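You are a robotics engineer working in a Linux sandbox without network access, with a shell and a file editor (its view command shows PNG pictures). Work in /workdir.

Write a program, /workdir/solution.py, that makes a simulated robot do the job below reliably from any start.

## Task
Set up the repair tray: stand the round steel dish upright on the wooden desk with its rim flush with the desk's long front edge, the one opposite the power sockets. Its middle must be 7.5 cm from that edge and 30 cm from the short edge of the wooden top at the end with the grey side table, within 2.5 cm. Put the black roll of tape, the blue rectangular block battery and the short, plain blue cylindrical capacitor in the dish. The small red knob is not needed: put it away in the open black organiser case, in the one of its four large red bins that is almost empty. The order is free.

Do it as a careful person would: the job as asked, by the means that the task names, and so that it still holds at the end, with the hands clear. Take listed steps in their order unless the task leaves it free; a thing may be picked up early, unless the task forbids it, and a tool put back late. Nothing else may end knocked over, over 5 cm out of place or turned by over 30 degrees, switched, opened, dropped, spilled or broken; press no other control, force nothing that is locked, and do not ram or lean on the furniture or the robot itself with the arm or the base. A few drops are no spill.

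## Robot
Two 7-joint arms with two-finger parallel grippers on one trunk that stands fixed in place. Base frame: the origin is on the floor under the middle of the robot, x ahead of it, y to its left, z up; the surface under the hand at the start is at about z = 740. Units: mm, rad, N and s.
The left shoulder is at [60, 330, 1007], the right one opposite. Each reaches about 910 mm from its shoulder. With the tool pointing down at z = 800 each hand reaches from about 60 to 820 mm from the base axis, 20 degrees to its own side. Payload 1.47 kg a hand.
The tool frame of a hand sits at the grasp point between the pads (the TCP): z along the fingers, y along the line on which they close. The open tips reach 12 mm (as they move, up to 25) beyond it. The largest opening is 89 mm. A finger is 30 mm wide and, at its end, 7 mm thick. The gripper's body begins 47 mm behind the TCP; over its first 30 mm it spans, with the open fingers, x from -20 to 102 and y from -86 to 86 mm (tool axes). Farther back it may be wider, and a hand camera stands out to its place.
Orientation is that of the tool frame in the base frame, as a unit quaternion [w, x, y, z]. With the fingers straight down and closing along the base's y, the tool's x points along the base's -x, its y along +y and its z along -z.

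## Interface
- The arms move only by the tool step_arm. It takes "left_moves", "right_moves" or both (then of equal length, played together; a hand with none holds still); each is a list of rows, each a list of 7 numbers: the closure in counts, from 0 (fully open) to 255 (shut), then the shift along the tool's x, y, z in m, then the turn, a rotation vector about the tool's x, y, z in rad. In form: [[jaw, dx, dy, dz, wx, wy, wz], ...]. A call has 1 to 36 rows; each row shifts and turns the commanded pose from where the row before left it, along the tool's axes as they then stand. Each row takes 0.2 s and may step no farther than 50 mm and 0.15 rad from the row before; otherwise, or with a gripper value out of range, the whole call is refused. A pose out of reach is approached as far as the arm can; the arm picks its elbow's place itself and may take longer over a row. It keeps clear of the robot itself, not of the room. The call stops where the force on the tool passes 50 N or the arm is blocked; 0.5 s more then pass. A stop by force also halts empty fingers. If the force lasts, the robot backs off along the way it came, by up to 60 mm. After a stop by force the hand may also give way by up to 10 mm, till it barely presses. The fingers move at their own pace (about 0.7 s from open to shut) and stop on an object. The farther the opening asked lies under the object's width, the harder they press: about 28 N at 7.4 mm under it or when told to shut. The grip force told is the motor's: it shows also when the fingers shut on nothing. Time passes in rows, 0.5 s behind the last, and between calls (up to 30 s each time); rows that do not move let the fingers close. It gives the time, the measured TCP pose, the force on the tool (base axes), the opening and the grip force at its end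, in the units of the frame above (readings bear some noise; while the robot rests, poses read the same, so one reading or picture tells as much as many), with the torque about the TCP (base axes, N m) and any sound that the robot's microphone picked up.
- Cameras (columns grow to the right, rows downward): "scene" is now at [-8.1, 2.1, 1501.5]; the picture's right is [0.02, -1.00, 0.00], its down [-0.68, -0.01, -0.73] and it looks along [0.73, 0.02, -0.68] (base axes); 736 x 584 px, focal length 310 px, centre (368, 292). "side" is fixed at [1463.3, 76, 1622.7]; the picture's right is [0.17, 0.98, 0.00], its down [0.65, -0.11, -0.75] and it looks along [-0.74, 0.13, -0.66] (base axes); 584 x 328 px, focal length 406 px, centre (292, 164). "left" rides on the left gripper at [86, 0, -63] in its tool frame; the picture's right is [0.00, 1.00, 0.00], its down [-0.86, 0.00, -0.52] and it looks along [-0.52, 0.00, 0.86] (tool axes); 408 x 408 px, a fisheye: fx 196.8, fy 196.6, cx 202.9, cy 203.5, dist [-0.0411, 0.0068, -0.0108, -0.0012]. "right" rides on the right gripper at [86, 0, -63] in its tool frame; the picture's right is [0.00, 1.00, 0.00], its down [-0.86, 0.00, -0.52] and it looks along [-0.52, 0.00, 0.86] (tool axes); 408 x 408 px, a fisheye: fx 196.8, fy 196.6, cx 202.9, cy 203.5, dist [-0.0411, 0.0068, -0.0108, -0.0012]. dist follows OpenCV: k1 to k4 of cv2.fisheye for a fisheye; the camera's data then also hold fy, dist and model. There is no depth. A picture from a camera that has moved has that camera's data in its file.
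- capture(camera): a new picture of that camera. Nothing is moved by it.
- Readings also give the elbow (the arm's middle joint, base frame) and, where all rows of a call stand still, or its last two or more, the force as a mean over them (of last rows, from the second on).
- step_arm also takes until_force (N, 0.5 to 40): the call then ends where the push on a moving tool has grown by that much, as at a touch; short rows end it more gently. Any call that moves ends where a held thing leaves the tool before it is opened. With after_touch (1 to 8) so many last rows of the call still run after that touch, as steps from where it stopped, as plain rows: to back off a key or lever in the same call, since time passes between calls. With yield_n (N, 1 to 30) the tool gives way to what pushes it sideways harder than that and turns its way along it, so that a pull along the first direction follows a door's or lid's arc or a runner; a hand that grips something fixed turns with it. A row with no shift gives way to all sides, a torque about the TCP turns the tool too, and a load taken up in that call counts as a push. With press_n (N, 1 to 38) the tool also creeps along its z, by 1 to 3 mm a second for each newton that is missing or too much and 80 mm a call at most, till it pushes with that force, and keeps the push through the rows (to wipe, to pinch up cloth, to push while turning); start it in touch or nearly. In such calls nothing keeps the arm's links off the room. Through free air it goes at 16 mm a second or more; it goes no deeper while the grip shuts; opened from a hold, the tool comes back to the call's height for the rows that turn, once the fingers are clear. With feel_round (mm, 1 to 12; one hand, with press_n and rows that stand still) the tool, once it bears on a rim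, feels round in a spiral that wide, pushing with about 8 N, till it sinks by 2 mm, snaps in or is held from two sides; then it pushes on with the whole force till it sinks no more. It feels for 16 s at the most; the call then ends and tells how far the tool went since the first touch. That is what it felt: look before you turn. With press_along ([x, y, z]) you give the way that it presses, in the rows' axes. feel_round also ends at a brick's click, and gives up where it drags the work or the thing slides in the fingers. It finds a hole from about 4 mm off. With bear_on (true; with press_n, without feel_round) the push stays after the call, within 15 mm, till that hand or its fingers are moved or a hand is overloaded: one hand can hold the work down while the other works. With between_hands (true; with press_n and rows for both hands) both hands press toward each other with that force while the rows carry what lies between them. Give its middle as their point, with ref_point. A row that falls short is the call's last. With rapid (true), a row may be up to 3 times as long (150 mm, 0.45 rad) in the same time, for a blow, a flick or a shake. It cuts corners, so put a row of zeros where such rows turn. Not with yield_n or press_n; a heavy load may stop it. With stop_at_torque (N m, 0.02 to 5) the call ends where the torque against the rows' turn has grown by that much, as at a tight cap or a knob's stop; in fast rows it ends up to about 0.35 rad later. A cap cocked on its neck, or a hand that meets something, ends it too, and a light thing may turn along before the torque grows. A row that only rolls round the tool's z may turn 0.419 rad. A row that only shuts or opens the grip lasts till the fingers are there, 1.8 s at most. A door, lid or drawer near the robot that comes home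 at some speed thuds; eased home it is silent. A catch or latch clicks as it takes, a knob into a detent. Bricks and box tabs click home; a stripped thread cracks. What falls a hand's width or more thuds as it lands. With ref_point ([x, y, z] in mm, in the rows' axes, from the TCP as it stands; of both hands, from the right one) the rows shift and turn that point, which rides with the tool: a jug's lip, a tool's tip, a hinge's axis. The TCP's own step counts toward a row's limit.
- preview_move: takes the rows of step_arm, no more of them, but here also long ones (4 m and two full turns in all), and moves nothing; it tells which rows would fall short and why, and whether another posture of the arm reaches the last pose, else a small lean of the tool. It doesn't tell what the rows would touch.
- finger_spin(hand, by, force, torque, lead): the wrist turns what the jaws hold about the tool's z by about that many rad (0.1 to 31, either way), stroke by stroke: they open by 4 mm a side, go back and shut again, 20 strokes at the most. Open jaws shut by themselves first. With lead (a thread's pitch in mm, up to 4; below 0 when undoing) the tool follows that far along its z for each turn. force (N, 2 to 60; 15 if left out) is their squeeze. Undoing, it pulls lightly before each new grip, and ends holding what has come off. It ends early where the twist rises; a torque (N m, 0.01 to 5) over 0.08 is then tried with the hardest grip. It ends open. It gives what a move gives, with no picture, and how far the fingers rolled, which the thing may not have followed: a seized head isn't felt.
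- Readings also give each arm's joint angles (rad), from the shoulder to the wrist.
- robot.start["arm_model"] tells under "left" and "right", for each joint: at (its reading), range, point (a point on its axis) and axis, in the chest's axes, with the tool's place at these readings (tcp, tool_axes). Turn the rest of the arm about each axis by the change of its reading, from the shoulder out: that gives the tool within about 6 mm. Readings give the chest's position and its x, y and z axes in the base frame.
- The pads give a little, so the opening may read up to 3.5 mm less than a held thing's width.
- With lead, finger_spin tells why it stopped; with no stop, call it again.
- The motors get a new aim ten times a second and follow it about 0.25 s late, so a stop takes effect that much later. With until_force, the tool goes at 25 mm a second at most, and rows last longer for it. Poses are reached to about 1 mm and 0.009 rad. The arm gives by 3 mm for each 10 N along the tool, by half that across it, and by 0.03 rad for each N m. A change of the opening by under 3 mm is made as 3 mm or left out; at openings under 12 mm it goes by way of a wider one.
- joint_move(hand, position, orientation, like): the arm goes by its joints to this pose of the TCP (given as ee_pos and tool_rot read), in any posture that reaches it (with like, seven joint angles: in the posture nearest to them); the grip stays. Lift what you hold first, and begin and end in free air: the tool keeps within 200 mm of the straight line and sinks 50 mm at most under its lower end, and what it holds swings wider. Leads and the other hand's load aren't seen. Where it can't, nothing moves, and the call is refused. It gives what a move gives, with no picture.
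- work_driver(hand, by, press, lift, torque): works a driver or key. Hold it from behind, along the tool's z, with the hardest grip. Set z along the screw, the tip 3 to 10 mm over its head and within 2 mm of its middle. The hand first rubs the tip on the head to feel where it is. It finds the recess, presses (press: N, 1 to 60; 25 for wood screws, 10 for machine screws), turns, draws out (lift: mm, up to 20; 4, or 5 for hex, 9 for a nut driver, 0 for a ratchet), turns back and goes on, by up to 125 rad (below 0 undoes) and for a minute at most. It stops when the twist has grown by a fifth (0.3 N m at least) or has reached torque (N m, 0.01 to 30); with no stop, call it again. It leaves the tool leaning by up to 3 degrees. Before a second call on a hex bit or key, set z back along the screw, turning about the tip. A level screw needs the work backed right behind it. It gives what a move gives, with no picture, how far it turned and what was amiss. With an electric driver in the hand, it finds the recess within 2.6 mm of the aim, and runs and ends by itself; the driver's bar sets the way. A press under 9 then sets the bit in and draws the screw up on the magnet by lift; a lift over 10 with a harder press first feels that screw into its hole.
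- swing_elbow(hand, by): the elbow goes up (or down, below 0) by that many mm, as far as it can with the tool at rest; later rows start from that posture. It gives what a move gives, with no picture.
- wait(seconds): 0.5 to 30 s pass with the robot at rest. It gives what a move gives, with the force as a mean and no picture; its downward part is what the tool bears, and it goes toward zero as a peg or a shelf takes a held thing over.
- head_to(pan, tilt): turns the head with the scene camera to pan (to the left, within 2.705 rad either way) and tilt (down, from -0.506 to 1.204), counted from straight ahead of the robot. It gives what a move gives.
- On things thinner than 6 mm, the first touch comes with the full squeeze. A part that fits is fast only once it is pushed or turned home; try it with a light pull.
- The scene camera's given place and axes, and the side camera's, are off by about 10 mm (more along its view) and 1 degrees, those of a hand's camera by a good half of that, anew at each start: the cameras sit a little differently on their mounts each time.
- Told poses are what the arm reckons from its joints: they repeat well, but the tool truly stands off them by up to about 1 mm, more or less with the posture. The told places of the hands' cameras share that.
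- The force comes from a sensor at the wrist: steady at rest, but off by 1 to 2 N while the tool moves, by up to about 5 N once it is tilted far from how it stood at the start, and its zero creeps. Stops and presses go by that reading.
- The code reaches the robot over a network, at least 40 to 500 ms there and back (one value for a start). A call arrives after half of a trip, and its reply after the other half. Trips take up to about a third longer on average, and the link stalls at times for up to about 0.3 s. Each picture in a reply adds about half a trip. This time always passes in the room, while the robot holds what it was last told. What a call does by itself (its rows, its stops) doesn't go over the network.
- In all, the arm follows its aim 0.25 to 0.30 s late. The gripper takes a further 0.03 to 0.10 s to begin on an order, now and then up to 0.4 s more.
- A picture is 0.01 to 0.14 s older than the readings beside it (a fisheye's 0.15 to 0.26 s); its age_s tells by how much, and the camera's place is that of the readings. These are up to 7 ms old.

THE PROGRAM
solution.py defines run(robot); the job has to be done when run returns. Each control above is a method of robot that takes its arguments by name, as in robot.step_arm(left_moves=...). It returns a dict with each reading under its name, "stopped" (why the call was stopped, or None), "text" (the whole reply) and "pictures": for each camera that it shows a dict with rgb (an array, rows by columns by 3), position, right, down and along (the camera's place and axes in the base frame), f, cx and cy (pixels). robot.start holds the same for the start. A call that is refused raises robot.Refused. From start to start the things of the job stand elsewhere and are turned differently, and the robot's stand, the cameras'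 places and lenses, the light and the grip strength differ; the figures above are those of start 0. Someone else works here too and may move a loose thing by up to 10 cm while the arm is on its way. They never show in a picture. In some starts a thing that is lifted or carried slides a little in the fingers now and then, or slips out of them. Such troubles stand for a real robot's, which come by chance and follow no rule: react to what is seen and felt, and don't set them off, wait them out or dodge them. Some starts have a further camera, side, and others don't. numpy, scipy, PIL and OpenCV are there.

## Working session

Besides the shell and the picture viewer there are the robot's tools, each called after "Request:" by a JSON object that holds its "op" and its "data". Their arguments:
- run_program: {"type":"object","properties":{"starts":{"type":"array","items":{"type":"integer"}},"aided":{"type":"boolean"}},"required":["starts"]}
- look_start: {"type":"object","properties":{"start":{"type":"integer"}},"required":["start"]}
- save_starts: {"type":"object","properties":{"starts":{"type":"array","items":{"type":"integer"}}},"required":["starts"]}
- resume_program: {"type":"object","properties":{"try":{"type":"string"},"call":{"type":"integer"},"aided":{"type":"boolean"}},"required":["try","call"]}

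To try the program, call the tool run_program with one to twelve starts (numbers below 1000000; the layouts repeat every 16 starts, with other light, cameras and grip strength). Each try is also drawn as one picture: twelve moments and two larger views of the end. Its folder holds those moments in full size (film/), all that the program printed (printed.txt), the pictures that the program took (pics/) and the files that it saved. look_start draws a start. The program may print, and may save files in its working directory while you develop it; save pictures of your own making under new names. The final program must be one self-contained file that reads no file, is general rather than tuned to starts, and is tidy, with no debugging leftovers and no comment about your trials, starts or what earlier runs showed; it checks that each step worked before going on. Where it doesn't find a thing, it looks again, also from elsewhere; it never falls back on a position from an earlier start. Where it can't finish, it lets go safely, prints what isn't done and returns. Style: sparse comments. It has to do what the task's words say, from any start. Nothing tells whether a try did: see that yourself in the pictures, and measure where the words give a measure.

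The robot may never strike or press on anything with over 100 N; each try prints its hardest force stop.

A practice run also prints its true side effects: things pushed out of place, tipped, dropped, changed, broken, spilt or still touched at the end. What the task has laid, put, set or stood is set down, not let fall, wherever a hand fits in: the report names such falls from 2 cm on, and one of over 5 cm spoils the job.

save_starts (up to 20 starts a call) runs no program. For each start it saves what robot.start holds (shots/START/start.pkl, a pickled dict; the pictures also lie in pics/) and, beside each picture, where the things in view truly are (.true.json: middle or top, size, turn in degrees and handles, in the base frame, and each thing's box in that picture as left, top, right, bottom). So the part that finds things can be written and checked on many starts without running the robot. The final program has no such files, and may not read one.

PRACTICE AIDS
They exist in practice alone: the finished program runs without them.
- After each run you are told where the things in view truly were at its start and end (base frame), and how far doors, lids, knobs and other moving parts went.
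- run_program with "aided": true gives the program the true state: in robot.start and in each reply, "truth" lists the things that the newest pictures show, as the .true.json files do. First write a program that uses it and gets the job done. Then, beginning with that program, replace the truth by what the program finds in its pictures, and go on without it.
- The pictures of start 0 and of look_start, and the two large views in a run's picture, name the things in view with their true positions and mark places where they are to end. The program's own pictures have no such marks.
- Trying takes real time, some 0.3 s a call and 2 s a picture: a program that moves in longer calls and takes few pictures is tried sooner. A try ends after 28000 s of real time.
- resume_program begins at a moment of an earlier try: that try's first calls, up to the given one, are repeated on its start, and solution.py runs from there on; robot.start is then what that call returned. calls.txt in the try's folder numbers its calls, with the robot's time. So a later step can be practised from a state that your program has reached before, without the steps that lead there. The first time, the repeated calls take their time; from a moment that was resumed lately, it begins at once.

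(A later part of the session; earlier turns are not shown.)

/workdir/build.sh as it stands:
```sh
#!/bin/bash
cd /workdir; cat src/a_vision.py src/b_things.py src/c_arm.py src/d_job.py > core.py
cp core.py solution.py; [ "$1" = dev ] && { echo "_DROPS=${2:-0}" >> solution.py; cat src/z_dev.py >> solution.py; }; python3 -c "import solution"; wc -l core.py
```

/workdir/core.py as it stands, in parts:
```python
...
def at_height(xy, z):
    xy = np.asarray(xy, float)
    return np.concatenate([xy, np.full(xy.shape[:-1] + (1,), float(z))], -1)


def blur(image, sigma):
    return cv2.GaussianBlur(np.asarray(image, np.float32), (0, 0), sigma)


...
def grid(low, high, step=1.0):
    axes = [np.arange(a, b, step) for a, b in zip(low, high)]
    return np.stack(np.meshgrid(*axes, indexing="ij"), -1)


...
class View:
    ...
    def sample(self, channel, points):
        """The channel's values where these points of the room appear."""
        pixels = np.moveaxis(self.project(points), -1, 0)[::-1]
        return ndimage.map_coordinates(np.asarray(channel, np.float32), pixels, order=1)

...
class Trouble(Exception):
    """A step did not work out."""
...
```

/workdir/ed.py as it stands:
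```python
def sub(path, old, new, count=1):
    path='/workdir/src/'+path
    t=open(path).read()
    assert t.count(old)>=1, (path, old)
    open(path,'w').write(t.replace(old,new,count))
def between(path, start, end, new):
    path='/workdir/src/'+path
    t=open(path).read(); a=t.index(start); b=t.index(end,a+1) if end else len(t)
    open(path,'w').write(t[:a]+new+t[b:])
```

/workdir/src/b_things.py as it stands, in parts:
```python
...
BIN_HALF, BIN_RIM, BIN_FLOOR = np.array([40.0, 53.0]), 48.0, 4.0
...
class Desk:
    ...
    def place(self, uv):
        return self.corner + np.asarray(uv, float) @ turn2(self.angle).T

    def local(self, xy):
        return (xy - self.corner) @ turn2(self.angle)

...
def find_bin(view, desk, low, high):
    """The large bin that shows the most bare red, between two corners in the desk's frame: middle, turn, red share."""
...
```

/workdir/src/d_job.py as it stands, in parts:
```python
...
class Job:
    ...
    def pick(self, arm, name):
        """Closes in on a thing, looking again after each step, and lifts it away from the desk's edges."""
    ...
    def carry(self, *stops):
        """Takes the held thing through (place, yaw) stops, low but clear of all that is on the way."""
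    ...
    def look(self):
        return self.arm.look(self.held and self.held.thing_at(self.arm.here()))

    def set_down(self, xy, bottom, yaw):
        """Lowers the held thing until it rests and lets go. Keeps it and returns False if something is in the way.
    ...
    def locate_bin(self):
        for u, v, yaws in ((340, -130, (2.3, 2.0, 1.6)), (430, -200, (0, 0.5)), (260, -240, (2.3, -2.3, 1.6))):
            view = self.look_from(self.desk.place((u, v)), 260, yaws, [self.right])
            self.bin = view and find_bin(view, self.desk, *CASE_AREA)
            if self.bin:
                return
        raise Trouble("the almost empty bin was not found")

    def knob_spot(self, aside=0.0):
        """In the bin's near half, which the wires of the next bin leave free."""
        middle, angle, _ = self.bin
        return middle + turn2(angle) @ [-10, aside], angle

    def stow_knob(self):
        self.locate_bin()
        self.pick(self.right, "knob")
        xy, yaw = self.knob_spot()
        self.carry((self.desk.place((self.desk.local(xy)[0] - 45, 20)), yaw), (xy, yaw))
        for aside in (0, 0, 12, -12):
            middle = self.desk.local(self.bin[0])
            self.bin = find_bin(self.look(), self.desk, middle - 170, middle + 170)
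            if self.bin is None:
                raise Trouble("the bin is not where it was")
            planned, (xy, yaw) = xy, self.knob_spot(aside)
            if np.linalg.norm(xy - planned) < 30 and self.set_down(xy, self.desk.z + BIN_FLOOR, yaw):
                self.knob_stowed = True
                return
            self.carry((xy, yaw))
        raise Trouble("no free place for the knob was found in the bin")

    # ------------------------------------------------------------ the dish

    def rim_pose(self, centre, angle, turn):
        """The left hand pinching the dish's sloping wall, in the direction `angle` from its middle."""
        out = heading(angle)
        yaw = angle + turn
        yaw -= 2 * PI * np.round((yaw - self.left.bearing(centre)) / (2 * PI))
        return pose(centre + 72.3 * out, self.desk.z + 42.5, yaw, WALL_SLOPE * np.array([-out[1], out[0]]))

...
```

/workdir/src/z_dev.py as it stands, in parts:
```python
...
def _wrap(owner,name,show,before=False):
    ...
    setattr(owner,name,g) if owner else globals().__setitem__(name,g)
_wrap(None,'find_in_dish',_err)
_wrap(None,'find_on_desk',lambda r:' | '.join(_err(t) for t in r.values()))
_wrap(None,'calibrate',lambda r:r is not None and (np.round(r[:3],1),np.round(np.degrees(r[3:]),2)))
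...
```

Request:
{"op": "run_program", "data": {"starts": [1000,1001,1002,1003,1004,1005,1006,1007,1008,1009,1010,1011]}}

```text
start 1000: the program ran to its end; ended at 232 s after 128 calls; force stops 0; side effects: none; picture: runs/025_start1000/film.png
truly, at the start (base frame, mm): steel parts dish middle [510.0, 250.0, 761.0], turned -90.0 degrees; electronics desk top [600.0, 520.0, 740.0], turned -90.0 degrees; insulating tape middle [400.0, -13.0, 749.0], turned -32.0 degrees; parts dish top [510.0, 250.0, 754.0], turned -90.0 degrees; block battery middle [562.0, 18.0, 764.0], turned -77.0 degrees; large capacitor middle [576.0, 142.0, 748.0], turned 178.0 degrees; spare knob middle [475.0, 46.0, 748.0], turned -123.0 degrees; front corner bin top [740.0, -361.0, 744.0], turned -90.0 degrees; red test lead middle [640.0, 56.0, 746.0]; push switch bin middle [720.0, -227.0, 765.0], turned -90.0 degrees; red probe middle [628.0, 235.0, 745.0], turned -90.0 degrees; front case latch middle [767.0, -193.0, 765.0], turned to 178.0 degrees (shut 0.0, open 178.0); brass potentiometer bin middle [760.0, -227.0, 765.0], turned -90.0 degrees; new carbon filter middle [765.0, -82.0, 745.0], turned -90.0 degrees; green rechargeable cell middle [646.0, 350.0, 748.0], turned -90.0 degrees; black probe middle [670.0, 235.0, 745.0], turned -90.0 degrees
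truly, at the end (base frame, mm): steel parts dish middle [427.0, 151.0, 761.0], turned -90.0 degrees; electronics desk top [600.0, 520.0, 740.0], turned -90.0 degrees; insulating tape middle [443.0, 136.0, 763.0], turned -27.0 degrees; parts dish top [427.0, 151.0, 754.0], turned -90.0 degrees; block battery middle [392.0, 139.0, 778.0], turned -15.0 degrees; large capacitor middle [400.0, 178.0, 762.0], turned 127.0 degrees; spare knob middle [732.0, -360.0, 753.0], turned -166.0 degrees; front corner bin top [740.0, -361.0, 744.0], turned -90.0 degrees; soldering iron middle [656.0, 586.0, 780.0], turned -90.0 degrees; iron stand middle [655.0, 572.0, 763.0], turned -90.0 degrees; green rechargeable cell middle [646.0, 350.0, 748.0], turned -90.0 degrees; orange rechargeable cell middle [661.0, 350.0, 748.0], turned -90.0 degrees
truly, parts that move: front case latch turns from 0 (shut) to 178 (open) degrees: 178 at the start, 178 to 178 on the way, 178 at the end; meter dial turns from 0 (shut) to 270 (open) degrees: 0 at the start, 0 to 0 on the way, 0 at the end; switch plunger slides from 0 (shut) to 2 (open) mm: -0 at the start, -0 to -0 on the way, -0 at the end
Done; the dish is 3 mm from its place.

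start 1001: the program ran to its end; ended at 260 s after 127 calls; force stops 0; side effects: none; picture: runs/025_start1001/film.png
truly, at the start (base frame, mm): steel parts dish middle [410.0, 300.0, 761.0], turned -90.0 degrees; electronics desk top [500.0, 570.0, 740.0], turned -90.0 degrees; insulating tape middle [308.0, 113.0, 749.0], turned -3.0 degrees; parts dish top [410.0, 300.0, 754.0], turned -90.0 degrees; block battery middle [330.0, -29.0, 764.0], turned -84.0 degrees; large capacitor middle [397.0, 58.0, 748.0], turned -158.0 degrees; spare knob middle [570.0, -87.0, 748.0], turned -60.0 degrees; front corner bin top [640.0, -311.0, 744.0], turned -90.0 degrees; push switch bin middle [620.0, -177.0, 765.0], turned -90.0 degrees; red probe middle [528.0, 285.0, 745.0], turned -90.0 degrees; front case latch middle [667.0, -143.0, 765.0], turned to 178.0 degrees (shut 0.0, open 178.0); red test lead middle [540.0, 106.0, 746.0]; brass potentiometer bin middle [660.0, -177.0, 765.0], turned -90.0 degrees; black probe middle [570.0, 285.0, 745.0], turned -90.0 degrees; black test lead middle [602.0, 172.0, 746.0]; display bin middle [660.0, -231.0, 765.0], turned -90.0 degrees
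truly, at the end (base frame, mm): steel parts dish middle [326.0, 203.0, 761.0], turned -89.0 degrees; electronics desk top [500.0, 570.0, 740.0], turned -90.0 degrees; insulating tape middle [344.0, 189.0, 763.0], turned 2.0 degrees; parts dish top [326.0, 203.0, 754.0], turned -89.0 degrees; block battery middle [333.0, 240.0, 778.0], turned -78.0 degrees; large capacitor middle [287.0, 202.0, 762.0], turned 167.0 degrees; spare knob middle [629.0, -311.0, 753.0], turned -84.0 degrees; front corner bin top [640.0, -311.0, 744.0], turned -90.0 degrees; soldering iron middle [556.0, 636.0, 780.0], turned -90.0 degrees; iron stand middle [555.0, 622.0, 763.0], turned -90.0 degrees; green rechargeable cell middle [546.0, 400.0, 748.0], turned -90.0 degrees; orange rechargeable cell middle [561.0, 400.0, 748.0], turned -90.0 degrees; blue rechargeable cell middle [576.0, 400.0, 748.0], turned -90.0 degrees; cell tray middle [570.0, 400.0, 744.0], turned -90.0 degrees; blinker kit board middle [620.0, 465.0, 746.0], turned -90.0 degrees; purple rechargeable cell middle [591.0, 400.0, 748.0], turned -90.0 degrees
truly, parts that move: front case latch turns from 0 (shut) to 178 (open) degrees: 178 at the start, 178 to 178 on the way, 178 at the end; meter dial turns from 0 (shut) to 270 (open) degrees: 0 at the start, 0 to 0 on the way, 0 at the end; switch plunger slides from 0 (shut) to 2 (open) mm: -0 at the start, -0 to -0 on the way, -0 at the end
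Done; the dish is 3 mm from its place.

start 1002: the program ran to its end; ended at 284 s after 156 calls; force stops 0; side effects: none; picture: runs/025_start1002/film.png
truly, at the start (base frame, mm): steel parts dish middle [460.0, 250.0, 761.0], turned -90.0 degrees; electronics desk top [550.0, 520.0, 740.0], turned -90.0 degrees; insulating tape middle [451.0, 99.0, 749.0], turned -121.0 degrees; parts dish top [460.0, 250.0, 754.0], turned -90.0 degrees; block battery middle [339.0, -22.0, 764.0], turned -72.0 degrees; large capacitor middle [529.0, -34.0, 748.0], turned -145.0 degrees; spare knob middle [391.0, -28.0, 748.0], turned 67.0 degrees; front corner bin top [690.0, -361.0, 744.0], turned -90.0 degrees; green rechargeable cell middle [596.0, 350.0, 748.0], turned -90.0 degrees; red probe middle [578.0, 235.0, 745.0], turned -90.0 degrees; orange rechargeable cell middle [611.0, 350.0, 748.0], turned -90.0 degrees; blue rechargeable cell middle [626.0, 350.0, 748.0], turned -90.0 degrees; cell tray middle [620.0, 350.0, 744.0], turned -90.0 degrees; purple rechargeable cell middle [641.0, 350.0, 748.0], turned -90.0 degrees; black probe middle [620.0, 235.0, 745.0], turned -90.0 degrees; blinker kit board middle [670.0, 415.0, 746.0], turned -90.0 degrees
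truly, at the end (base frame, mm): steel parts dish middle [377.0, 151.0, 761.0], turned -89.0 degrees; electronics desk top [550.0, 520.0, 740.0], turned -90.0 degrees; insulating tape middle [389.0, 133.0, 763.0], turned -125.0 degrees; parts dish top [377.0, 151.0, 754.0], turned -89.0 degrees; block battery middle [399.0, 184.0, 778.0], turned -99.0 degrees; large capacitor middle [345.0, 172.0, 762.0], turned 137.0 degrees; spare knob middle [681.0, -360.0, 753.0], turned -7.0 degrees; front corner bin top [690.0, -361.0, 744.0], turned -90.0 degrees; soldering iron middle [606.0, 586.0, 780.0], turned -90.0 degrees; iron stand middle [605.0, 572.0, 763.0], turned -90.0 degrees; green rechargeable cell middle [596.0, 350.0, 748.0], turned -90.0 degrees; orange rechargeable cell middle [611.0, 350.0, 748.0], turned -90.0 degrees; tin of brass wool middle [690.0, 565.0, 755.0], turned -90.0 degrees; blue rechargeable cell middle [626.0, 350.0, 748.0], turned -90.0 degrees; cell tray middle [620.0, 350.0, 744.0], turned -90.0 degrees; blinker kit board middle [670.0, 415.0, 746.0], turned -90.0 degrees
truly, parts that move: meter dial turns from 0 (shut) to 270 (open) degrees: 0 at the start, 0 to 0 on the way, 0 at the end; front case latch turns from 0 (shut) to 178 (open) degrees: 178 at the start, 178 to 178 on the way, 178 at the end; switch plunger slides from 0 (shut) to 2 (open) mm: -0 at the start, -0 to -0 on the way, -0 at the end
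Trouble: right arm: stopped in row 9 (right hand): the held thing left the tool; the commanded pose is now the measured one
Done; the dish is 2 mm from its place.

start 1003: the program ran to its end; ended at 251 s after 127 calls; force stops 0; side effects: none; picture: runs/025_start1003/film.png
truly, at the start (base frame, mm): steel parts dish middle [460.0, 350.0, 761.0], turned -90.0 degrees; electronics desk top [550.0, 620.0, 740.0], turned -90.0 degrees; insulating tape middle [419.0, 162.0, 749.0], turned -51.0 degrees; parts dish top [460.0, 350.0, 754.0], turned -90.0 degrees; block battery middle [458.0, 34.0, 764.0], turned 171.0 degrees; large capacitor middle [329.0, 128.0, 748.0], turned -132.0 degrees; spare knob middle [448.0, 71.0, 748.0], turned -54.0 degrees; front corner bin top [690.0, -261.0, 744.0], turned -90.0 degrees; push switch bin middle [670.0, -127.0, 765.0], turned -90.0 degrees; green rechargeable cell middle [596.0, 450.0, 748.0], turned -90.0 degrees; red probe middle [578.0, 335.0, 745.0], turned -90.0 degrees; orange rechargeable cell middle [611.0, 450.0, 748.0], turned -90.0 degrees; red test lead middle [590.0, 156.0, 746.0]; blue rechargeable cell middle [626.0, 450.0, 748.0], turned -90.0 degrees; front case latch middle [717.0, -93.0, 765.0], turned to 178.0 degrees (shut 0.0, open 178.0); cell tray middle [620.0, 450.0, 744.0], turned -90.0 degrees
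truly, at the end (base frame, mm): steel parts dish middle [376.0, 254.0, 761.0], turned -89.0 degrees; electronics desk top [550.0, 620.0, 740.0], turned -90.0 degrees; insulating tape middle [360.0, 263.0, 763.0], turned -51.0 degrees; parts dish top [376.0, 254.0, 754.0], turned -89.0 degrees; block battery middle [389.0, 220.0, 778.0], turned 131.0 degrees; large capacitor middle [412.0, 262.0, 762.0], turned -175.0 degrees; spare knob middle [682.0, -260.0, 753.0], turned -150.0 degrees; front corner bin top [690.0, -261.0, 744.0], turned -90.0 degrees; green rechargeable cell middle [596.0, 450.0, 748.0], turned -90.0 degrees; soldering iron middle [606.0, 686.0, 780.0], turned -90.0 degrees; orange rechargeable cell middle [611.0, 450.0, 748.0], turned -90.0 degrees; iron stand middle [605.0, 672.0, 763.0], turned -90.0 degrees; blue rechargeable cell middle [626.0, 450.0, 748.0], turned -90.0 degrees; cell tray middle [620.0, 450.0, 744.0], turned -90.0 degrees; purple rechargeable cell middle [641.0, 450.0, 748.0], turned -90.0 degrees; blinker kit board middle [670.0, 515.0, 746.0], turned -90.0 degrees
truly, parts that move: front case latch turns from 0 (shut) to 178 (open) degrees: 178 at the start, 178 to 178 on the way, 178 at the end; meter dial turns from 0 (shut) to 270 (open) degrees: 0 at the start, 0 to 0 on the way, 0 at the end; switch plunger slides from 0 (shut) to 2 (open) mm: -0 at the start, -0 to -0 on the way, -0 at the end
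Done; the dish is 3 mm from its place.

start 1004: the program ran to its end; ended at 262 s after 128 calls; force stops 0; side effects: none; picture: runs/025_start1004/film.png
truly, at the start (base frame, mm): steel parts dish middle [410.0, 250.0, 761.0], turned -90.0 degrees; electronics desk top [500.0, 520.0, 740.0], turned -90.0 degrees; insulating tape middle [344.0, 70.0, 749.0], turned -6.0 degrees; parts dish top [410.0, 250.0, 754.0], turned -90.0 degrees; block battery middle [294.0, -84.0, 764.0], turned 105.0 degrees; large capacitor middle [285.0, -18.0, 748.0], turned -43.0 degrees; spare knob middle [543.0, -39.0, 748.0], turned 137.0 degrees; front corner bin top [640.0, -361.0, 744.0], turned -90.0 degrees; red probe middle [528.0, 235.0, 745.0], turned -90.0 degrees; black probe middle [570.0, 235.0, 745.0], turned -90.0 degrees; red test lead middle [540.0, 56.0, 746.0]; push switch bin middle [620.0, -227.0, 765.0], turned -90.0 degrees; black test lead middle [602.0, 122.0, 746.0]; green rechargeable cell middle [546.0, 350.0, 748.0], turned -90.0 degrees; front case latch middle [667.0, -193.0, 765.0], turned to 178.0 degrees (shut 0.0, open 178.0); orange rechargeable cell middle [561.0, 350.0, 748.0], turned -90.0 degrees
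truly, at the end (base frame, mm): steel parts dish middle [325.0, 153.0, 761.0], turned -90.0 degrees; electronics desk top [500.0, 520.0, 740.0], turned -90.0 degrees; insulating tape middle [343.0, 138.0, 763.0], turned -4.0 degrees; parts dish top [325.0, 153.0, 754.0], turned -90.0 degrees; block battery middle [289.0, 142.0, 778.0], turned 171.0 degrees; large capacitor middle [312.0, 191.0, 762.0], turned -60.0 degrees; spare knob middle [628.0, -359.0, 753.0], turned 59.0 degrees; front corner bin top [640.0, -361.0, 744.0], turned -90.0 degrees; soldering iron middle [556.0, 586.0, 780.0], turned -90.0 degrees; iron stand middle [555.0, 572.0, 763.0], turned -90.0 degrees; green rechargeable cell middle [546.0, 350.0, 748.0], turned -90.0 degrees; tin of brass wool middle [640.0, 565.0, 755.0], turned -90.0 degrees; orange rechargeable cell middle [561.0, 350.0, 748.0], turned -90.0 degrees; blue rechargeable cell middle [576.0, 350.0, 748.0], turned -90.0 degrees; blinker kit board middle [620.0, 415.0, 746.0], turned -90.0 degrees; cell tray middle [570.0, 350.0, 744.0], turned -90.0 degrees
truly, parts that move: front case latch turns from 0 (shut) to 178 (open) degrees: 178 at the start, 178 to 178 on the way, 178 at the end; meter dial turns from 0 (shut) to 270 (open) degrees: 0 at the start, 0 to 0 on the way, 0 at the end; switch plunger slides from 0 (shut) to 2 (open) mm: -0 at the start, -0 to -0 on the way, -0 at the end
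Done; the dish is 3 mm from its place.

start 1005: the program ran to its end; ended at 219 s after 130 calls; force stops 0; side effects: none; picture: runs/025_start1005/film.png
truly, at the start (base frame, mm): steel parts dish middle [410.0, 250.0, 761.0], turned -90.0 degrees; electronics desk top [500.0, 520.0, 740.0], turned -90.0 degrees; insulating tape middle [359.0, 64.0, 749.0], turned 25.0 degrees; parts dish top [410.0, 250.0, 754.0], turned -90.0 degrees; block battery middle [357.0, -131.0, 764.0], turned -107.0 degrees; large capacitor middle [479.0, 87.0, 748.0], turned -60.0 degrees; spare knob middle [294.0, -14.0, 748.0], turned -73.0 degrees; front corner bin top [640.0, -361.0, 744.0], turned -90.0 degrees; red probe middle [528.0, 235.0, 745.0], turned -90.0 degrees; push switch bin middle [620.0, -227.0, 765.0], turned -90.0 degrees; red test lead middle [540.0, 56.0, 746.0]; black probe middle [570.0, 235.0, 745.0], turned -90.0 degrees; front case latch middle [667.0, -193.0, 765.0], turned to 178.0 degrees (shut 0.0, open 178.0); green rechargeable cell middle [546.0, 350.0, 748.0], turned -90.0 degrees; new carbon filter middle [665.0, -82.0, 745.0], turned -90.0 degrees; orange rechargeable cell middle [561.0, 350.0, 748.0], turned -90.0 degrees
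truly, at the end (base frame, mm): steel parts dish middle [325.0, 153.0, 761.0], turned -91.0 degrees; electronics desk top [500.0, 520.0, 740.0], turned -90.0 degrees; insulating tape middle [342.0, 138.0, 763.0], turned 25.0 degrees; parts dish top [325.0, 153.0, 754.0], turned -91.0 degrees; block battery middle [288.0, 142.0, 778.0], turned -9.0 degrees; large capacitor middle [315.0, 191.0, 762.0], turned -60.0 degrees; spare knob middle [630.0, -360.0, 753.0], turned -121.0 degrees; front corner bin top [640.0, -361.0, 744.0], turned -90.0 degrees; soldering iron middle [556.0, 586.0, 780.0], turned -90.0 degrees; iron stand middle [555.0, 572.0, 763.0], turned -90.0 degrees; green rechargeable cell middle [546.0, 350.0, 748.0], turned -90.0 degrees; tin of brass wool middle [640.0, 565.0, 755.0], turned -90.0 degrees; orange rechargeable cell middle [561.0, 350.0, 748.0], turned -90.0 degrees; blue rechargeable cell middle [576.0, 350.0, 748.0], turned -90.0 degrees; blinker kit board middle [620.0, 415.0, 746.0], turned -90.0 degrees; cell tray middle [570.0, 350.0, 744.0], turned -90.0 degrees
truly, parts that move: front case latch turns from 0 (shut) to 178 (open) degrees: 178 at the start, 178 to 178 on the way, 178 at the end; meter dial turns from 0 (shut) to 270 (open) degrees: 0 at the start, 0 to 0 on the way, 0 at the end; switch plunger slides from 0 (shut) to 2 (open) mm: -0 at the start, -0 to -0 on the way, -0 at the end
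Done; the dish is 2 mm from its place.

start 1006: the program ran to its end; ended at 223 s after 140 calls; force stops 0; side effects: none; picture: runs/025_start1006/film.png
truly, at the start (base frame, mm): steel parts dish middle [410.0, 300.0, 761.0], turned -90.0 degrees; electronics desk top [500.0, 570.0, 740.0], turned -90.0 degrees; insulating tape middle [288.0, 136.0, 749.0], turned 15.0 degrees; parts dish top [410.0, 300.0, 754.0], turned -90.0 degrees; block battery middle [443.0, 43.0, 764.0], turned 131.0 degrees; large capacitor middle [319.0, 66.0, 748.0], turned -8.0 degrees; spare knob middle [417.0, 100.0, 748.0], turned -24.0 degrees; front corner bin top [640.0, -311.0, 744.0], turned -90.0 degrees; green rechargeable cell middle [546.0, 400.0, 748.0], turned -90.0 degrees; orange rechargeable cell middle [561.0, 400.0, 748.0], turned -90.0 degrees; blue rechargeable cell middle [576.0, 400.0, 748.0], turned -90.0 degrees; purple rechargeable cell middle [591.0, 400.0, 748.0], turned -90.0 degrees; cell tray middle [570.0, 400.0, 744.0], turned -90.0 degrees; blinker kit board middle [620.0, 465.0, 746.0], turned -90.0 degrees; red probe middle [528.0, 285.0, 745.0], turned -90.0 degrees; soldering iron middle [556.0, 636.0, 780.0], turned -90.0 degrees
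truly, at the end (base frame, mm): steel parts dish middle [324.0, 202.0, 761.0], turned -90.0 degrees; electronics desk top [500.0, 570.0, 740.0], turned -90.0 degrees; insulating tape middle [342.0, 187.0, 763.0], turned 18.0 degrees; parts dish top [324.0, 202.0, 754.0], turned -90.0 degrees; block battery middle [330.0, 239.0, 778.0], turned 102.0 degrees; large capacitor middle [288.0, 211.0, 762.0], turned -14.0 degrees; spare knob middle [632.0, -310.0, 753.0], turned -95.0 degrees; front corner bin top [640.0, -311.0, 744.0], turned -90.0 degrees; soldering iron middle [556.0, 636.0, 780.0], turned -90.0 degrees; iron stand middle [555.0, 622.0, 763.0], turned -90.0 degrees; green rechargeable cell middle [546.0, 400.0, 748.0], turned -90.0 degrees; orange rechargeable cell middle [561.0, 400.0, 748.0], turned -90.0 degrees; blue rechargeable cell middle [576.0, 400.0, 748.0], turned -90.0 degrees; cell tray middle [570.0, 400.0, 744.0], turned -90.0 degrees; blinker kit board middle [620.0, 465.0, 746.0], turned -90.0 degrees; purple rechargeable cell middle [591.0, 400.0, 748.0], turned -90.0 degrees
truly, parts that move: meter dial turns from 0 (shut) to 270 (open) degrees: 0 at the start, 0 to 0 on the way, 0 at the end; switch plunger slides from 0 (shut) to 2 (open) mm: -0 at the start, -0 to -0 on the way, -0 at the end
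Done; the dish is 2 mm from its place.

start 1007: the program ran to its end; ended at 267 s after 128 calls; force stops 0; side effects: none; picture: runs/025_start1007/film.png
truly, at the start (base frame, mm): steel parts dish middle [460.0, 300.0, 761.0], turned -90.0 degrees; electronics desk top [550.0, 570.0, 740.0], turned -90.0 degrees; insulating tape middle [465.0, 97.0, 749.0], turned 101.0 degrees; parts dish top [460.0, 300.0, 754.0], turned -90.0 degrees; block battery middle [623.0, -7.0, 764.0], turned 172.0 degrees; large capacitor middle [458.0, 6.0, 748.0], turned 146.0 degrees; spare knob middle [385.0, -25.0, 748.0], turned 148.0 degrees; front corner bin top [690.0, -311.0, 744.0], turned -90.0 degrees; push switch bin middle [670.0, -177.0, 765.0], turned -90.0 degrees; red test lead middle [590.0, 106.0, 746.0]; red probe middle [578.0, 285.0, 745.0], turned -90.0 degrees; front case latch middle [717.0, -143.0, 765.0], turned to 178.0 degrees (shut 0.0, open 178.0); brass potentiometer bin middle [710.0, -177.0, 765.0], turned -90.0 degrees; new carbon filter middle [715.0, -32.0, 745.0], turned -90.0 degrees; black probe middle [620.0, 285.0, 745.0], turned -90.0 degrees; display bin middle [710.0, -231.0, 765.0], turned -90.0 degrees
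truly, at the end (base frame, mm): steel parts dish middle [377.0, 201.0, 761.0], turned -87.0 degrees; electronics desk top [550.0, 570.0, 740.0], turned -90.0 degrees; insulating tape middle [361.0, 210.0, 763.0], turned 95.0 degrees; parts dish top [377.0, 201.0, 754.0], turned -87.0 degrees; block battery middle [413.0, 208.0, 778.0], turned 176.0 degrees; large capacitor middle [377.0, 160.0, 762.0], turned 121.0 degrees; spare knob middle [683.0, -311.0, 753.0], turned 105.0 degrees; front corner bin top [690.0, -311.0, 744.0], turned -90.0 degrees; soldering iron middle [606.0, 636.0, 780.0], turned -90.0 degrees; iron stand middle [605.0, 622.0, 763.0], turned -90.0 degrees; green rechargeable cell middle [596.0, 400.0, 748.0], turned -90.0 degrees; orange rechargeable cell middle [611.0, 400.0, 748.0], turned -90.0 degrees; blue rechargeable cell middle [626.0, 400.0, 748.0], turned -90.0 degrees; cell tray middle [620.0, 400.0, 744.0], turned -90.0 degrees; purple rechargeable cell middle [641.0, 400.0, 748.0], turned -90.0 degrees; blinker kit board middle [670.0, 465.0, 746.0], turned -90.0 degrees
truly, parts that move: front case latch turns from 0 (shut) to 178 (open) degrees: 178 at the start, 178 to 178 on the way, 178 at the end; meter dial turns from 0 (shut) to 270 (open) degrees: 0 at the start, 0 to 0 on the way, 0 at the end; switch plunger slides from 0 (shut) to 2 (open) mm: -0 at the start, -0 to -0 on the way, -0 at the end
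Done; the dish is 2 mm from its place.

start 1008: the program ran to its end; ended at 219 s after 131 calls; force stops 0; side effects: none; picture: runs/025_start1008/film.png
truly, at the start (base frame, mm): steel parts dish middle [510.0, 350.0, 761.0], turned -90.0 degrees; electronics desk top [600.0, 620.0, 740.0], turned -90.0 degrees; insulating tape middle [547.0, 228.0, 749.0], turned -83.0 degrees; parts dish top [510.0, 350.0, 754.0], turned -90.0 degrees; block battery middle [411.0, 137.0, 764.0], turned -174.0 degrees; large capacitor middle [538.0, 77.0, 748.0], turned -98.0 degrees; spare knob middle [652.0, 64.0, 748.0], turned 22.0 degrees; front corner bin top [740.0, -261.0, 744.0], turned -90.0 degrees; red probe middle [628.0, 335.0, 745.0], turned -90.0 degrees; green rechargeable cell middle [646.0, 450.0, 748.0], turned -90.0 degrees; black probe middle [670.0, 335.0, 745.0], turned -90.0 degrees; orange rechargeable cell middle [661.0, 450.0, 748.0], turned -90.0 degrees; blue rechargeable cell middle [676.0, 450.0, 748.0], turned -90.0 degrees; cell tray middle [670.0, 450.0, 744.0], turned -90.0 degrees; purple rechargeable cell middle [691.0, 450.0, 748.0], turned -90.0 degrees; push switch bin middle [720.0, -127.0, 765.0], turned -90.0 degrees
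truly, at the end (base frame, mm): steel parts dish middle [428.0, 250.0, 761.0], turned -89.0 degrees; electronics desk top [600.0, 620.0, 740.0], turned -90.0 degrees; insulating tape middle [445.0, 235.0, 763.0], turned -85.0 degrees; parts dish top [428.0, 250.0, 754.0], turned -89.0 degrees; block battery middle [392.0, 238.0, 778.0], turned -177.0 degrees; large capacitor middle [425.0, 268.0, 762.0], turned 116.0 degrees; spare knob middle [733.0, -261.0, 753.0], turned -81.0 degrees; front corner bin top [740.0, -261.0, 744.0], turned -90.0 degrees; green rechargeable cell middle [646.0, 450.0, 748.0], turned -90.0 degrees; soldering iron middle [656.0, 686.0, 780.0], turned -90.0 degrees; orange rechargeable cell middle [661.0, 450.0, 748.0], turned -90.0 degrees; iron stand middle [655.0, 672.0, 763.0], turned -90.0 degrees; cell tray middle [670.0, 450.0, 744.0], turned -90.0 degrees; blue rechargeable cell middle [676.0, 450.0, 748.0], turned -90.0 degrees; purple rechargeable cell middle [691.0, 450.0, 748.0], turned -90.0 degrees; red probe middle [628.0, 335.0, 745.0], turned -90.0 degrees
truly, parts that move: meter dial turns from 0 (shut) to 270 (open) degrees: 0 at the start, 0 to 0 on the way, 0 at the end; switch plunger slides from 0 (shut) to 2 (open) mm: -0 at the start, -0 to -0 on the way, -0 at the end; front case latch turns from 0 (shut) to 178 (open) degrees: 178 at the start, 178 to 178 on the way, 178 at the end
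Done; the dish is 3 mm from its place.

start 1009: the program ran to its end; ended at 246 s after 134 calls; force stops 0; side effects: none; picture: runs/025_start1009/film.png
truly, at the start (base frame, mm): steel parts dish middle [510.0, 350.0, 761.0], turned -90.0 degrees; electronics desk top [600.0, 620.0, 740.0], turned -90.0 degrees; insulating tape middle [481.0, 208.0, 749.0], turned 168.0 degrees; parts dish top [510.0, 350.0, 754.0], turned -90.0 degrees; block battery middle [547.0, 38.0, 764.0], turned 134.0 degrees; large capacitor middle [427.0, 93.0, 748.0], turned -36.0 degrees; spare knob middle [392.0, 18.0, 748.0], turned 68.0 degrees; front corner bin top [740.0, -261.0, 744.0], turned -90.0 degrees; green rechargeable cell middle [646.0, 450.0, 748.0], turned -90.0 degrees; red probe middle [628.0, 335.0, 745.0], turned -90.0 degrees; orange rechargeable cell middle [661.0, 450.0, 748.0], turned -90.0 degrees; blue rechargeable cell middle [676.0, 450.0, 748.0], turned -90.0 degrees; cell tray middle [670.0, 450.0, 744.0], turned -90.0 degrees; black probe middle [670.0, 335.0, 745.0], turned -90.0 degrees; purple rechargeable cell middle [691.0, 450.0, 748.0], turned -90.0 degrees; blinker kit board middle [720.0, 515.0, 746.0], turned -90.0 degrees
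truly, at the end (base frame, mm): steel parts dish middle [423.0, 249.0, 761.0], turned -89.0 degrees; electronics desk top [600.0, 620.0, 740.0], turned -90.0 degrees; insulating tape middle [409.0, 264.0, 763.0], turned 171.0 degrees; parts dish top [423.0, 249.0, 754.0], turned -89.0 degrees; block battery middle [406.0, 215.0, 778.0], turned 87.0 degrees; large capacitor middle [453.0, 225.0, 762.0], turned -46.0 degrees; front corner bin top [740.0, -261.0, 744.0], turned -90.0 degrees; green rechargeable cell middle [646.0, 450.0, 748.0], turned -90.0 degrees; soldering iron middle [656.0, 686.0, 780.0], turned -90.0 degrees; orange rechargeable cell middle [661.0, 450.0, 748.0], turned -90.0 degrees; iron stand middle [655.0, 672.0, 763.0], turned -90.0 degrees; cell tray middle [670.0, 450.0, 744.0], turned -90.0 degrees; blue rechargeable cell middle [676.0, 450.0, 748.0], turned -90.0 degrees; purple rechargeable cell middle [691.0, 450.0, 748.0], turned -90.0 degrees; red probe middle [628.0, 335.0, 745.0], turned -90.0 degrees; blinker kit board middle [720.0, 515.0, 746.0], turned -90.0 degrees
truly, parts that move: meter dial turns from 0 (shut) to 270 (open) degrees: 0 at the start, 0 to 0 on the way, 0 at the end; switch plunger slides from 0 (shut) to 2 (open) mm: -0 at the start, -0 to -0 on the way, -0 at the end
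Done; the dish is 2 mm from its place.

start 1010: the program ran to its end; ended at 228 s after 124 calls; force stops 0; side effects: none; picture: runs/025_start1010/film.png
truly, at the start (base frame, mm): steel parts dish middle [410.0, 350.0, 761.0], turned -90.0 degrees; electronics desk top [500.0, 620.0, 740.0], turned -90.0 degrees; insulating tape middle [364.0, 90.0, 749.0], turned -12.0 degrees; parts dish top [410.0, 350.0, 754.0], turned -90.0 degrees; block battery middle [442.0, 108.0, 764.0], turned 65.0 degrees; large capacitor middle [485.0, 130.0, 748.0], turned -159.0 degrees; spare knob middle [288.0, 36.0, 748.0], turned -135.0 degrees; front corner bin top [640.0, -261.0, 744.0], turned -90.0 degrees; green rechargeable cell middle [546.0, 450.0, 748.0], turned -90.0 degrees; orange rechargeable cell middle [561.0, 450.0, 748.0], turned -90.0 degrees; red probe middle [528.0, 335.0, 745.0], turned -90.0 degrees; blue rechargeable cell middle [576.0, 450.0, 748.0], turned -90.0 degrees; cell tray middle [570.0, 450.0, 744.0], turned -90.0 degrees; purple rechargeable cell middle [591.0, 450.0, 748.0], turned -90.0 degrees; black probe middle [570.0, 335.0, 745.0], turned -90.0 degrees; blinker kit board middle [620.0, 515.0, 746.0], turned -90.0 degrees
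truly, at the end (base frame, mm): steel parts dish middle [328.0, 253.0, 761.0], turned -89.0 degrees; electronics desk top [500.0, 620.0, 740.0], turned -90.0 degrees; insulating tape middle [311.0, 263.0, 763.0], turned -8.0 degrees; parts dish top [328.0, 253.0, 754.0], turned -89.0 degrees; block battery middle [365.0, 252.0, 778.0], turned 76.0 degrees; large capacitor middle [340.0, 210.0, 762.0], turned 173.0 degrees; spare knob middle [632.0, -259.0, 753.0], turned -170.0 degrees; front corner bin top [640.0, -261.0, 744.0], turned -90.0 degrees; green rechargeable cell middle [546.0, 450.0, 748.0], turned -90.0 degrees; soldering iron middle [556.0, 686.0, 780.0], turned -90.0 degrees; orange rechargeable cell middle [561.0, 450.0, 748.0], turned -90.0 degrees; blue rechargeable cell middle [576.0, 450.0, 748.0], turned -90.0 degrees; cell tray middle [570.0, 450.0, 744.0], turned -90.0 degrees; iron stand middle [555.0, 672.0, 763.0], turned -90.0 degrees; purple rechargeable cell middle [591.0, 450.0, 748.0], turned -90.0 degrees; blinker kit board middle [620.0, 515.0, 746.0], turned -90.0 degrees
truly, parts that move: meter dial turns from 0 (shut) to 270 (open) degrees: 0 at the start, 0 to 0 on the way, 0 at the end; front case latch turns from 0 (shut) to 178 (open) degrees: 178 at the start, 178 to 178 on the way, 178 at the end; switch plunger slides from 0 (shut) to 2 (open) mm: -0 at the start, -0 to -0 on the way, -0 at the end
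Done; the dish is 3 mm from its place.

start 1011: the program ran to its end; ended at 255 s after 127 calls; force stops 0; side effects: none; picture: runs/025_start1011/film.png
truly, at the start (base frame, mm): steel parts dish middle [510.0, 300.0, 761.0], turned -90.0 degrees; electronics desk top [600.0, 570.0, 740.0], turned -90.0 degrees; insulating tape middle [412.0, 53.0, 749.0], turned 175.0 degrees; parts dish top [510.0, 300.0, 754.0], turned -90.0 degrees; block battery middle [585.0, 148.0, 764.0], turned -4.0 degrees; large capacitor middle [540.0, 92.0, 748.0], turned -109.0 degrees; spare knob middle [386.0, -73.0, 748.0], turned -9.0 degrees; front corner bin top [740.0, -311.0, 744.0], turned -90.0 degrees; push switch bin middle [720.0, -177.0, 765.0], turned -90.0 degrees; red probe middle [628.0, 285.0, 745.0], turned -90.0 degrees; front case latch middle [767.0, -143.0, 765.0], turned to 178.0 degrees (shut 0.0, open 178.0); brass potentiometer bin middle [760.0, -177.0, 765.0], turned -90.0 degrees; red test lead middle [640.0, 106.0, 746.0]; display bin middle [760.0, -231.0, 765.0], turned -90.0 degrees; new carbon filter middle [765.0, -32.0, 745.0], turned -90.0 degrees; green rechargeable cell middle [646.0, 400.0, 748.0], turned -90.0 degrees
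truly, at the end (base frame, mm): steel parts dish middle [426.0, 201.0, 761.0], turned -89.0 degrees; electronics desk top [600.0, 570.0, 740.0], turned -90.0 degrees; insulating tape middle [441.0, 185.0, 763.0], turned 170.0 degrees; parts dish top [426.0, 201.0, 754.0], turned -89.0 degrees; block battery middle [391.0, 188.0, 778.0], turned -9.0 degrees; large capacitor middle [408.0, 234.0, 762.0], turned -46.0 degrees; spare knob middle [730.0, -310.0, 753.0], turned -60.0 degrees; front corner bin top [740.0, -311.0, 744.0], turned -90.0 degrees; soldering iron middle [656.0, 636.0, 780.0], turned -90.0 degrees; iron stand middle [655.0, 622.0, 763.0], turned -90.0 degrees; green rechargeable cell middle [646.0, 400.0, 748.0], turned -90.0 degrees; orange rechargeable cell middle [661.0, 400.0, 748.0], turned -90.0 degrees; cell tray middle [670.0, 400.0, 744.0], turned -90.0 degrees; blue rechargeable cell middle [676.0, 400.0, 748.0], turned -90.0 degrees
truly, parts that move: front case latch turns from 0 (shut) to 178 (open) degrees: 178 at the start, 178 to 178 on the way, 178 at the end; meter dial turns from 0 (shut) to 270 (open) degrees: 0 at the start, 0 to 0 on the way, 0 at the end; switch plunger slides from 0 (shut) to 2 (open) mm: -0 at the start, -0 to -0 on the way, -0 at the end
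Done; the dish is 1 mm from its place.
```

View /workdir/runs/025_start1009/film.png

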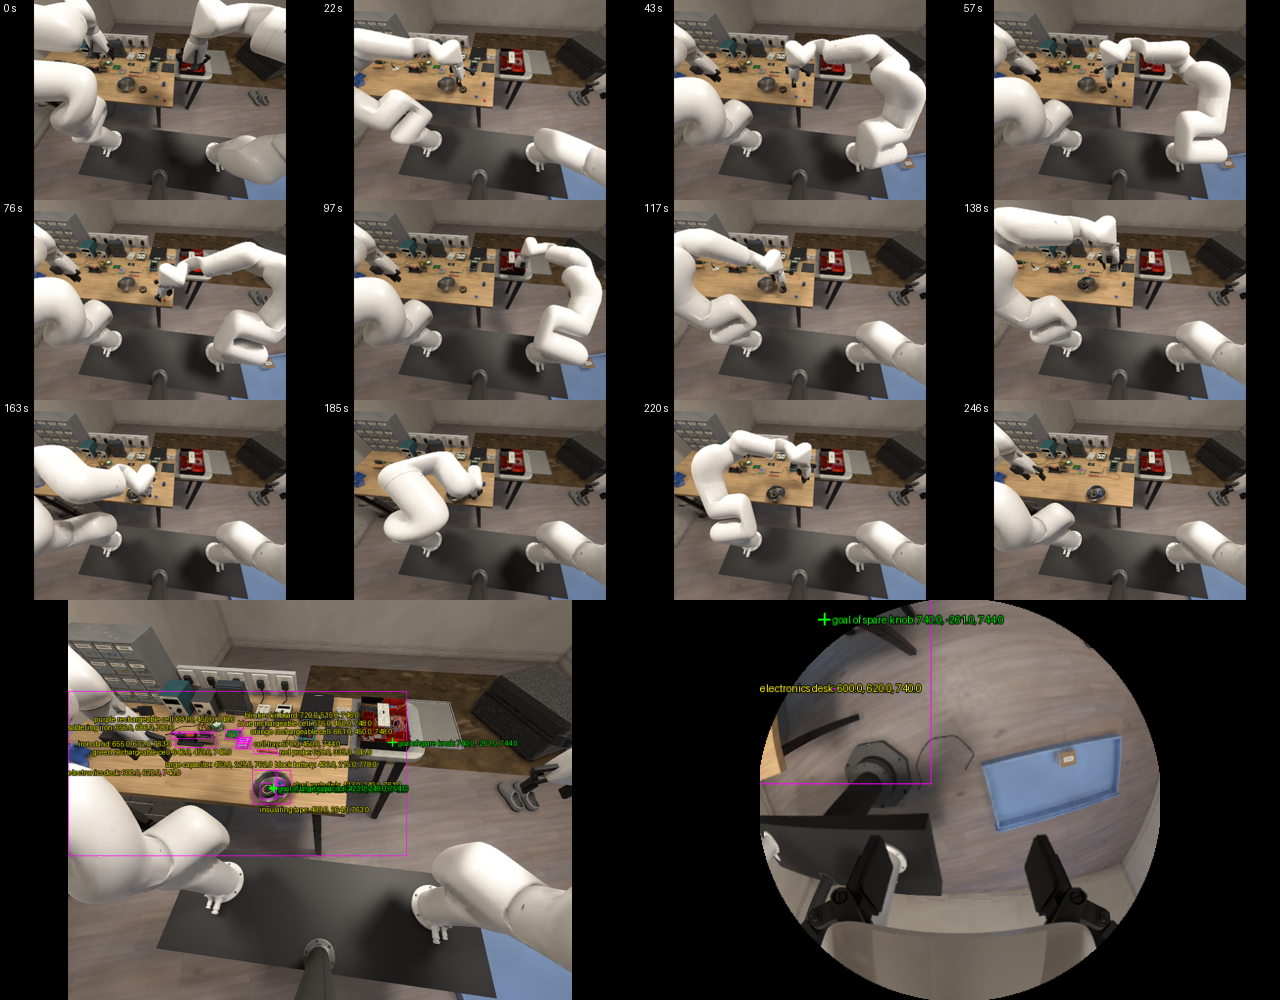

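```bash
cd /workdir && cp solution.py good_025.py; ls runs/025_start1009 runs/025_start1009/film; ls runs/025_start1009/pics | tr '\n' ' ' | cut -c1-900
```

```text
runs/025_start1009:
calls.txt
film
film.png
pics
printed.txt
solution.py

runs/025_start1009/film:
00_0s.png
01_22s.png
02_43s.png
03_57s.png
04_76s.png
05_97s.png
06_117s.png
07_138s.png
08_163s.png
09_185s.png
10_220s.png
11_246s.png
000_left.json 000_left.png 000_right.json 000_right.png 000_scene.json 000_scene.png 000_side.json 000_side.png 005_left.json 005_left.png 009_left.json 009_left.png 012_left.json 012_left.png 016_left.json 016_left.png 026_right.json 026_right.png 030_right.json 030_right.png 033_right.json 033_right.png 037_right.json 037_right.png 041_right.json 041_right.png 045_right.json 045_right.png 049_right.json 049_right.png 058_right.json 058_right.png 067_right.json 067_right.png 072_left.json 072_left.png 081_left.json 081_left.png 090_left.json 090_left.png 093_left.json 093_left.png 097_left.json 097_left.png 110_left.json 110_left.png 113_left.json 113_left.png 117_left.json 117_left.png 120_left.json 120_left.png 128_left.json 128_left.png 136_left.json 136_left.png 140_left.json 140_left.png 143_left.json 143_left.png 151_left.json 151_left.png 159_left.json 159_left.png 162_left.json 
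```

```bash
cd /workdir && python3 - <<'E'
import cv2,numpy as np
r='runs/025_start1009/'
a=cv2.imread(r+'film/11_246s.png');b=cv2.imread(r+'film/00_0s.png');c=cv2.imread(r+'film/02_43s.png');print(a.shape)
h,w=a.shape[:2]
def cr(im): return cv2.resize(im[int(.22*h):int(.44*h),int(.56*w):int(.74*w)],(560,540),interpolation=cv2.INTER_CUBIC)
d=cv2.resize(cv2.imread(r+'pics/058_right.png')[40:330,55:355],(560,540),interpolation=cv2.INTER_CUBIC)
cv2.imwrite('view/sheet.png',np.hstack([cr(c),cr(a),d]))
E
sed -n 42,56p runs/025_start1009/calls.txt
```

```text
(400, 640, 3)
42 85.0 s step_arm
43 90.1 s step_arm
44 91.3 s wait
45 91.5 s capture
46 92.9 s step_arm
47 96.7 s step_arm
48 98.3 s step_arm
49 100.1 s step_arm
50 103.4 s step_arm
51 104.6 s wait
52 104.9 s capture
53 110.2 s step_arm
54 113.3 s step_arm
55 114.5 s wait
56 114.7 s capture
```

View /workdir/view/sheet.png

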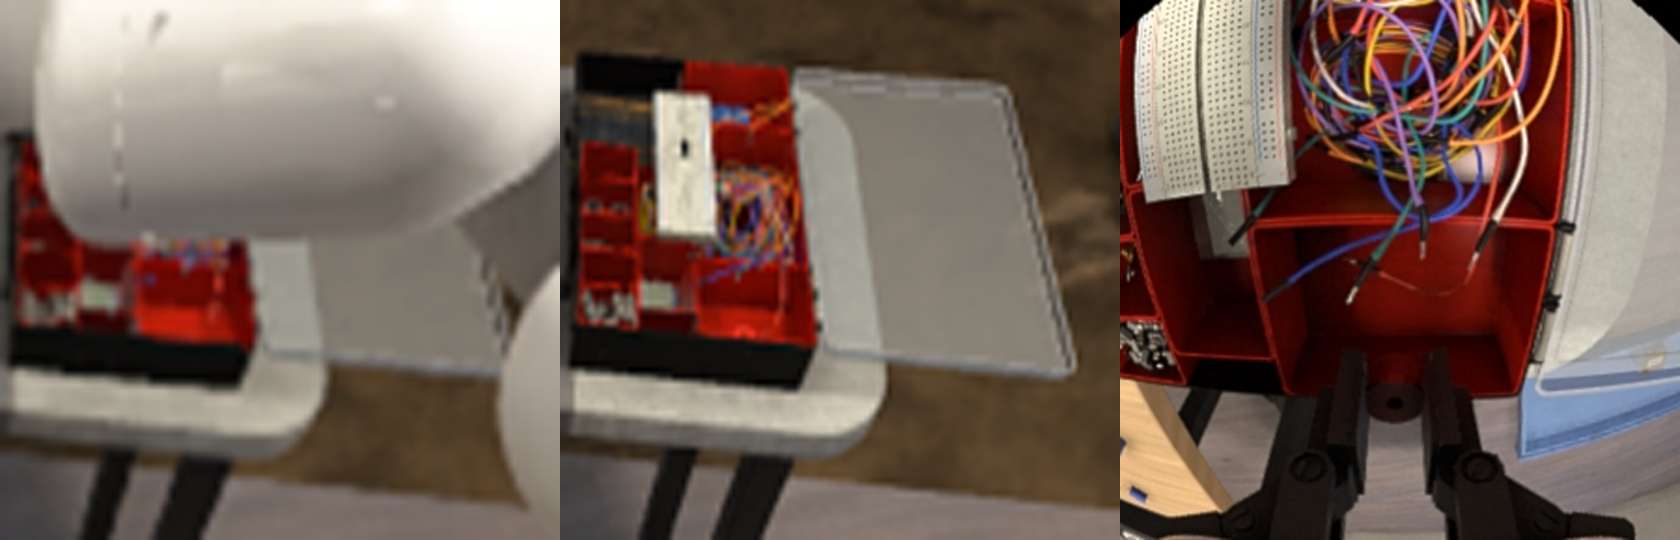

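```bash
cd /workdir && python3 - <<'E'
from ed import *
B='b_things.py';D='d_job.py';Z='z_dev.py'
open('src/b_things.py','a').write('''

def change_at(thing, before, after):
    """How many times more two views from one place differ on a thing than around it."""
    points = at_height(grid(thing.xy - 30, thing.xy + 30), thing.base + thing.shape.height)
    old, new = (blur(np.log(view.sample(view.rgb[..., 0], points) + 6), 1.2) for view in (before, after))
    change = abs(new - old - np.median(new - old))
    on_thing = np.linalg.norm(points[..., :2] - thing.xy, axis=2) < max(thing.shape.half) + 2
    return change[on_thing].mean() / np.median(change[~on_thing])
''')
between(D,'''    def stow_knob(self):''','''    # ------------------------------------------------------------ the dish''','''    def stow_knob(self):
        self.locate_bin()
        xy, yaw = self.knob_spot()
        look_into_bin = partial(self.look_from, xy, 190, arms=[self.right])
        before = look_into_bin()
        self.pick(self.right, "knob")
        self.carry((self.desk.place((self.desk.local(xy)[0] - 45, 20)), yaw), (xy, yaw))
        self.set_down_in_bin(xy)
        if before and change_at(self.things["knob"], before, look_into_bin()) < 0:
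            raise Trouble("the knob is not seen in the bin")
        self.knob_stowed = True

    def set_down_in_bin(self, xy):
        for aside in (0, 0, 12, -12):
            middle = self.desk.local(self.bin[0])
            self.bin = find_bin(self.look(), self.desk, middle - 170, middle + 170)
            if self.bin is None:
                raise Trouble("the bin is not where it was")
            planned, (xy, yaw) = xy, self.knob_spot(aside)
            if np.linalg.norm(xy - planned) < 30 and self.set_down(xy, self.desk.z + BIN_FLOOR, yaw):
                return
            self.carry((xy, yaw))
        raise Trouble("no free place for the knob was found in the bin")

''')
sub(Z,"_wrap(None,'find_in_dish',_err)","_wrap(None,'find_in_dish',_err)\n_wrap(None,'change_at',lambda r:round(float(r),2))")
E
./build.sh dev 0
```

```text
1401 core.py
```

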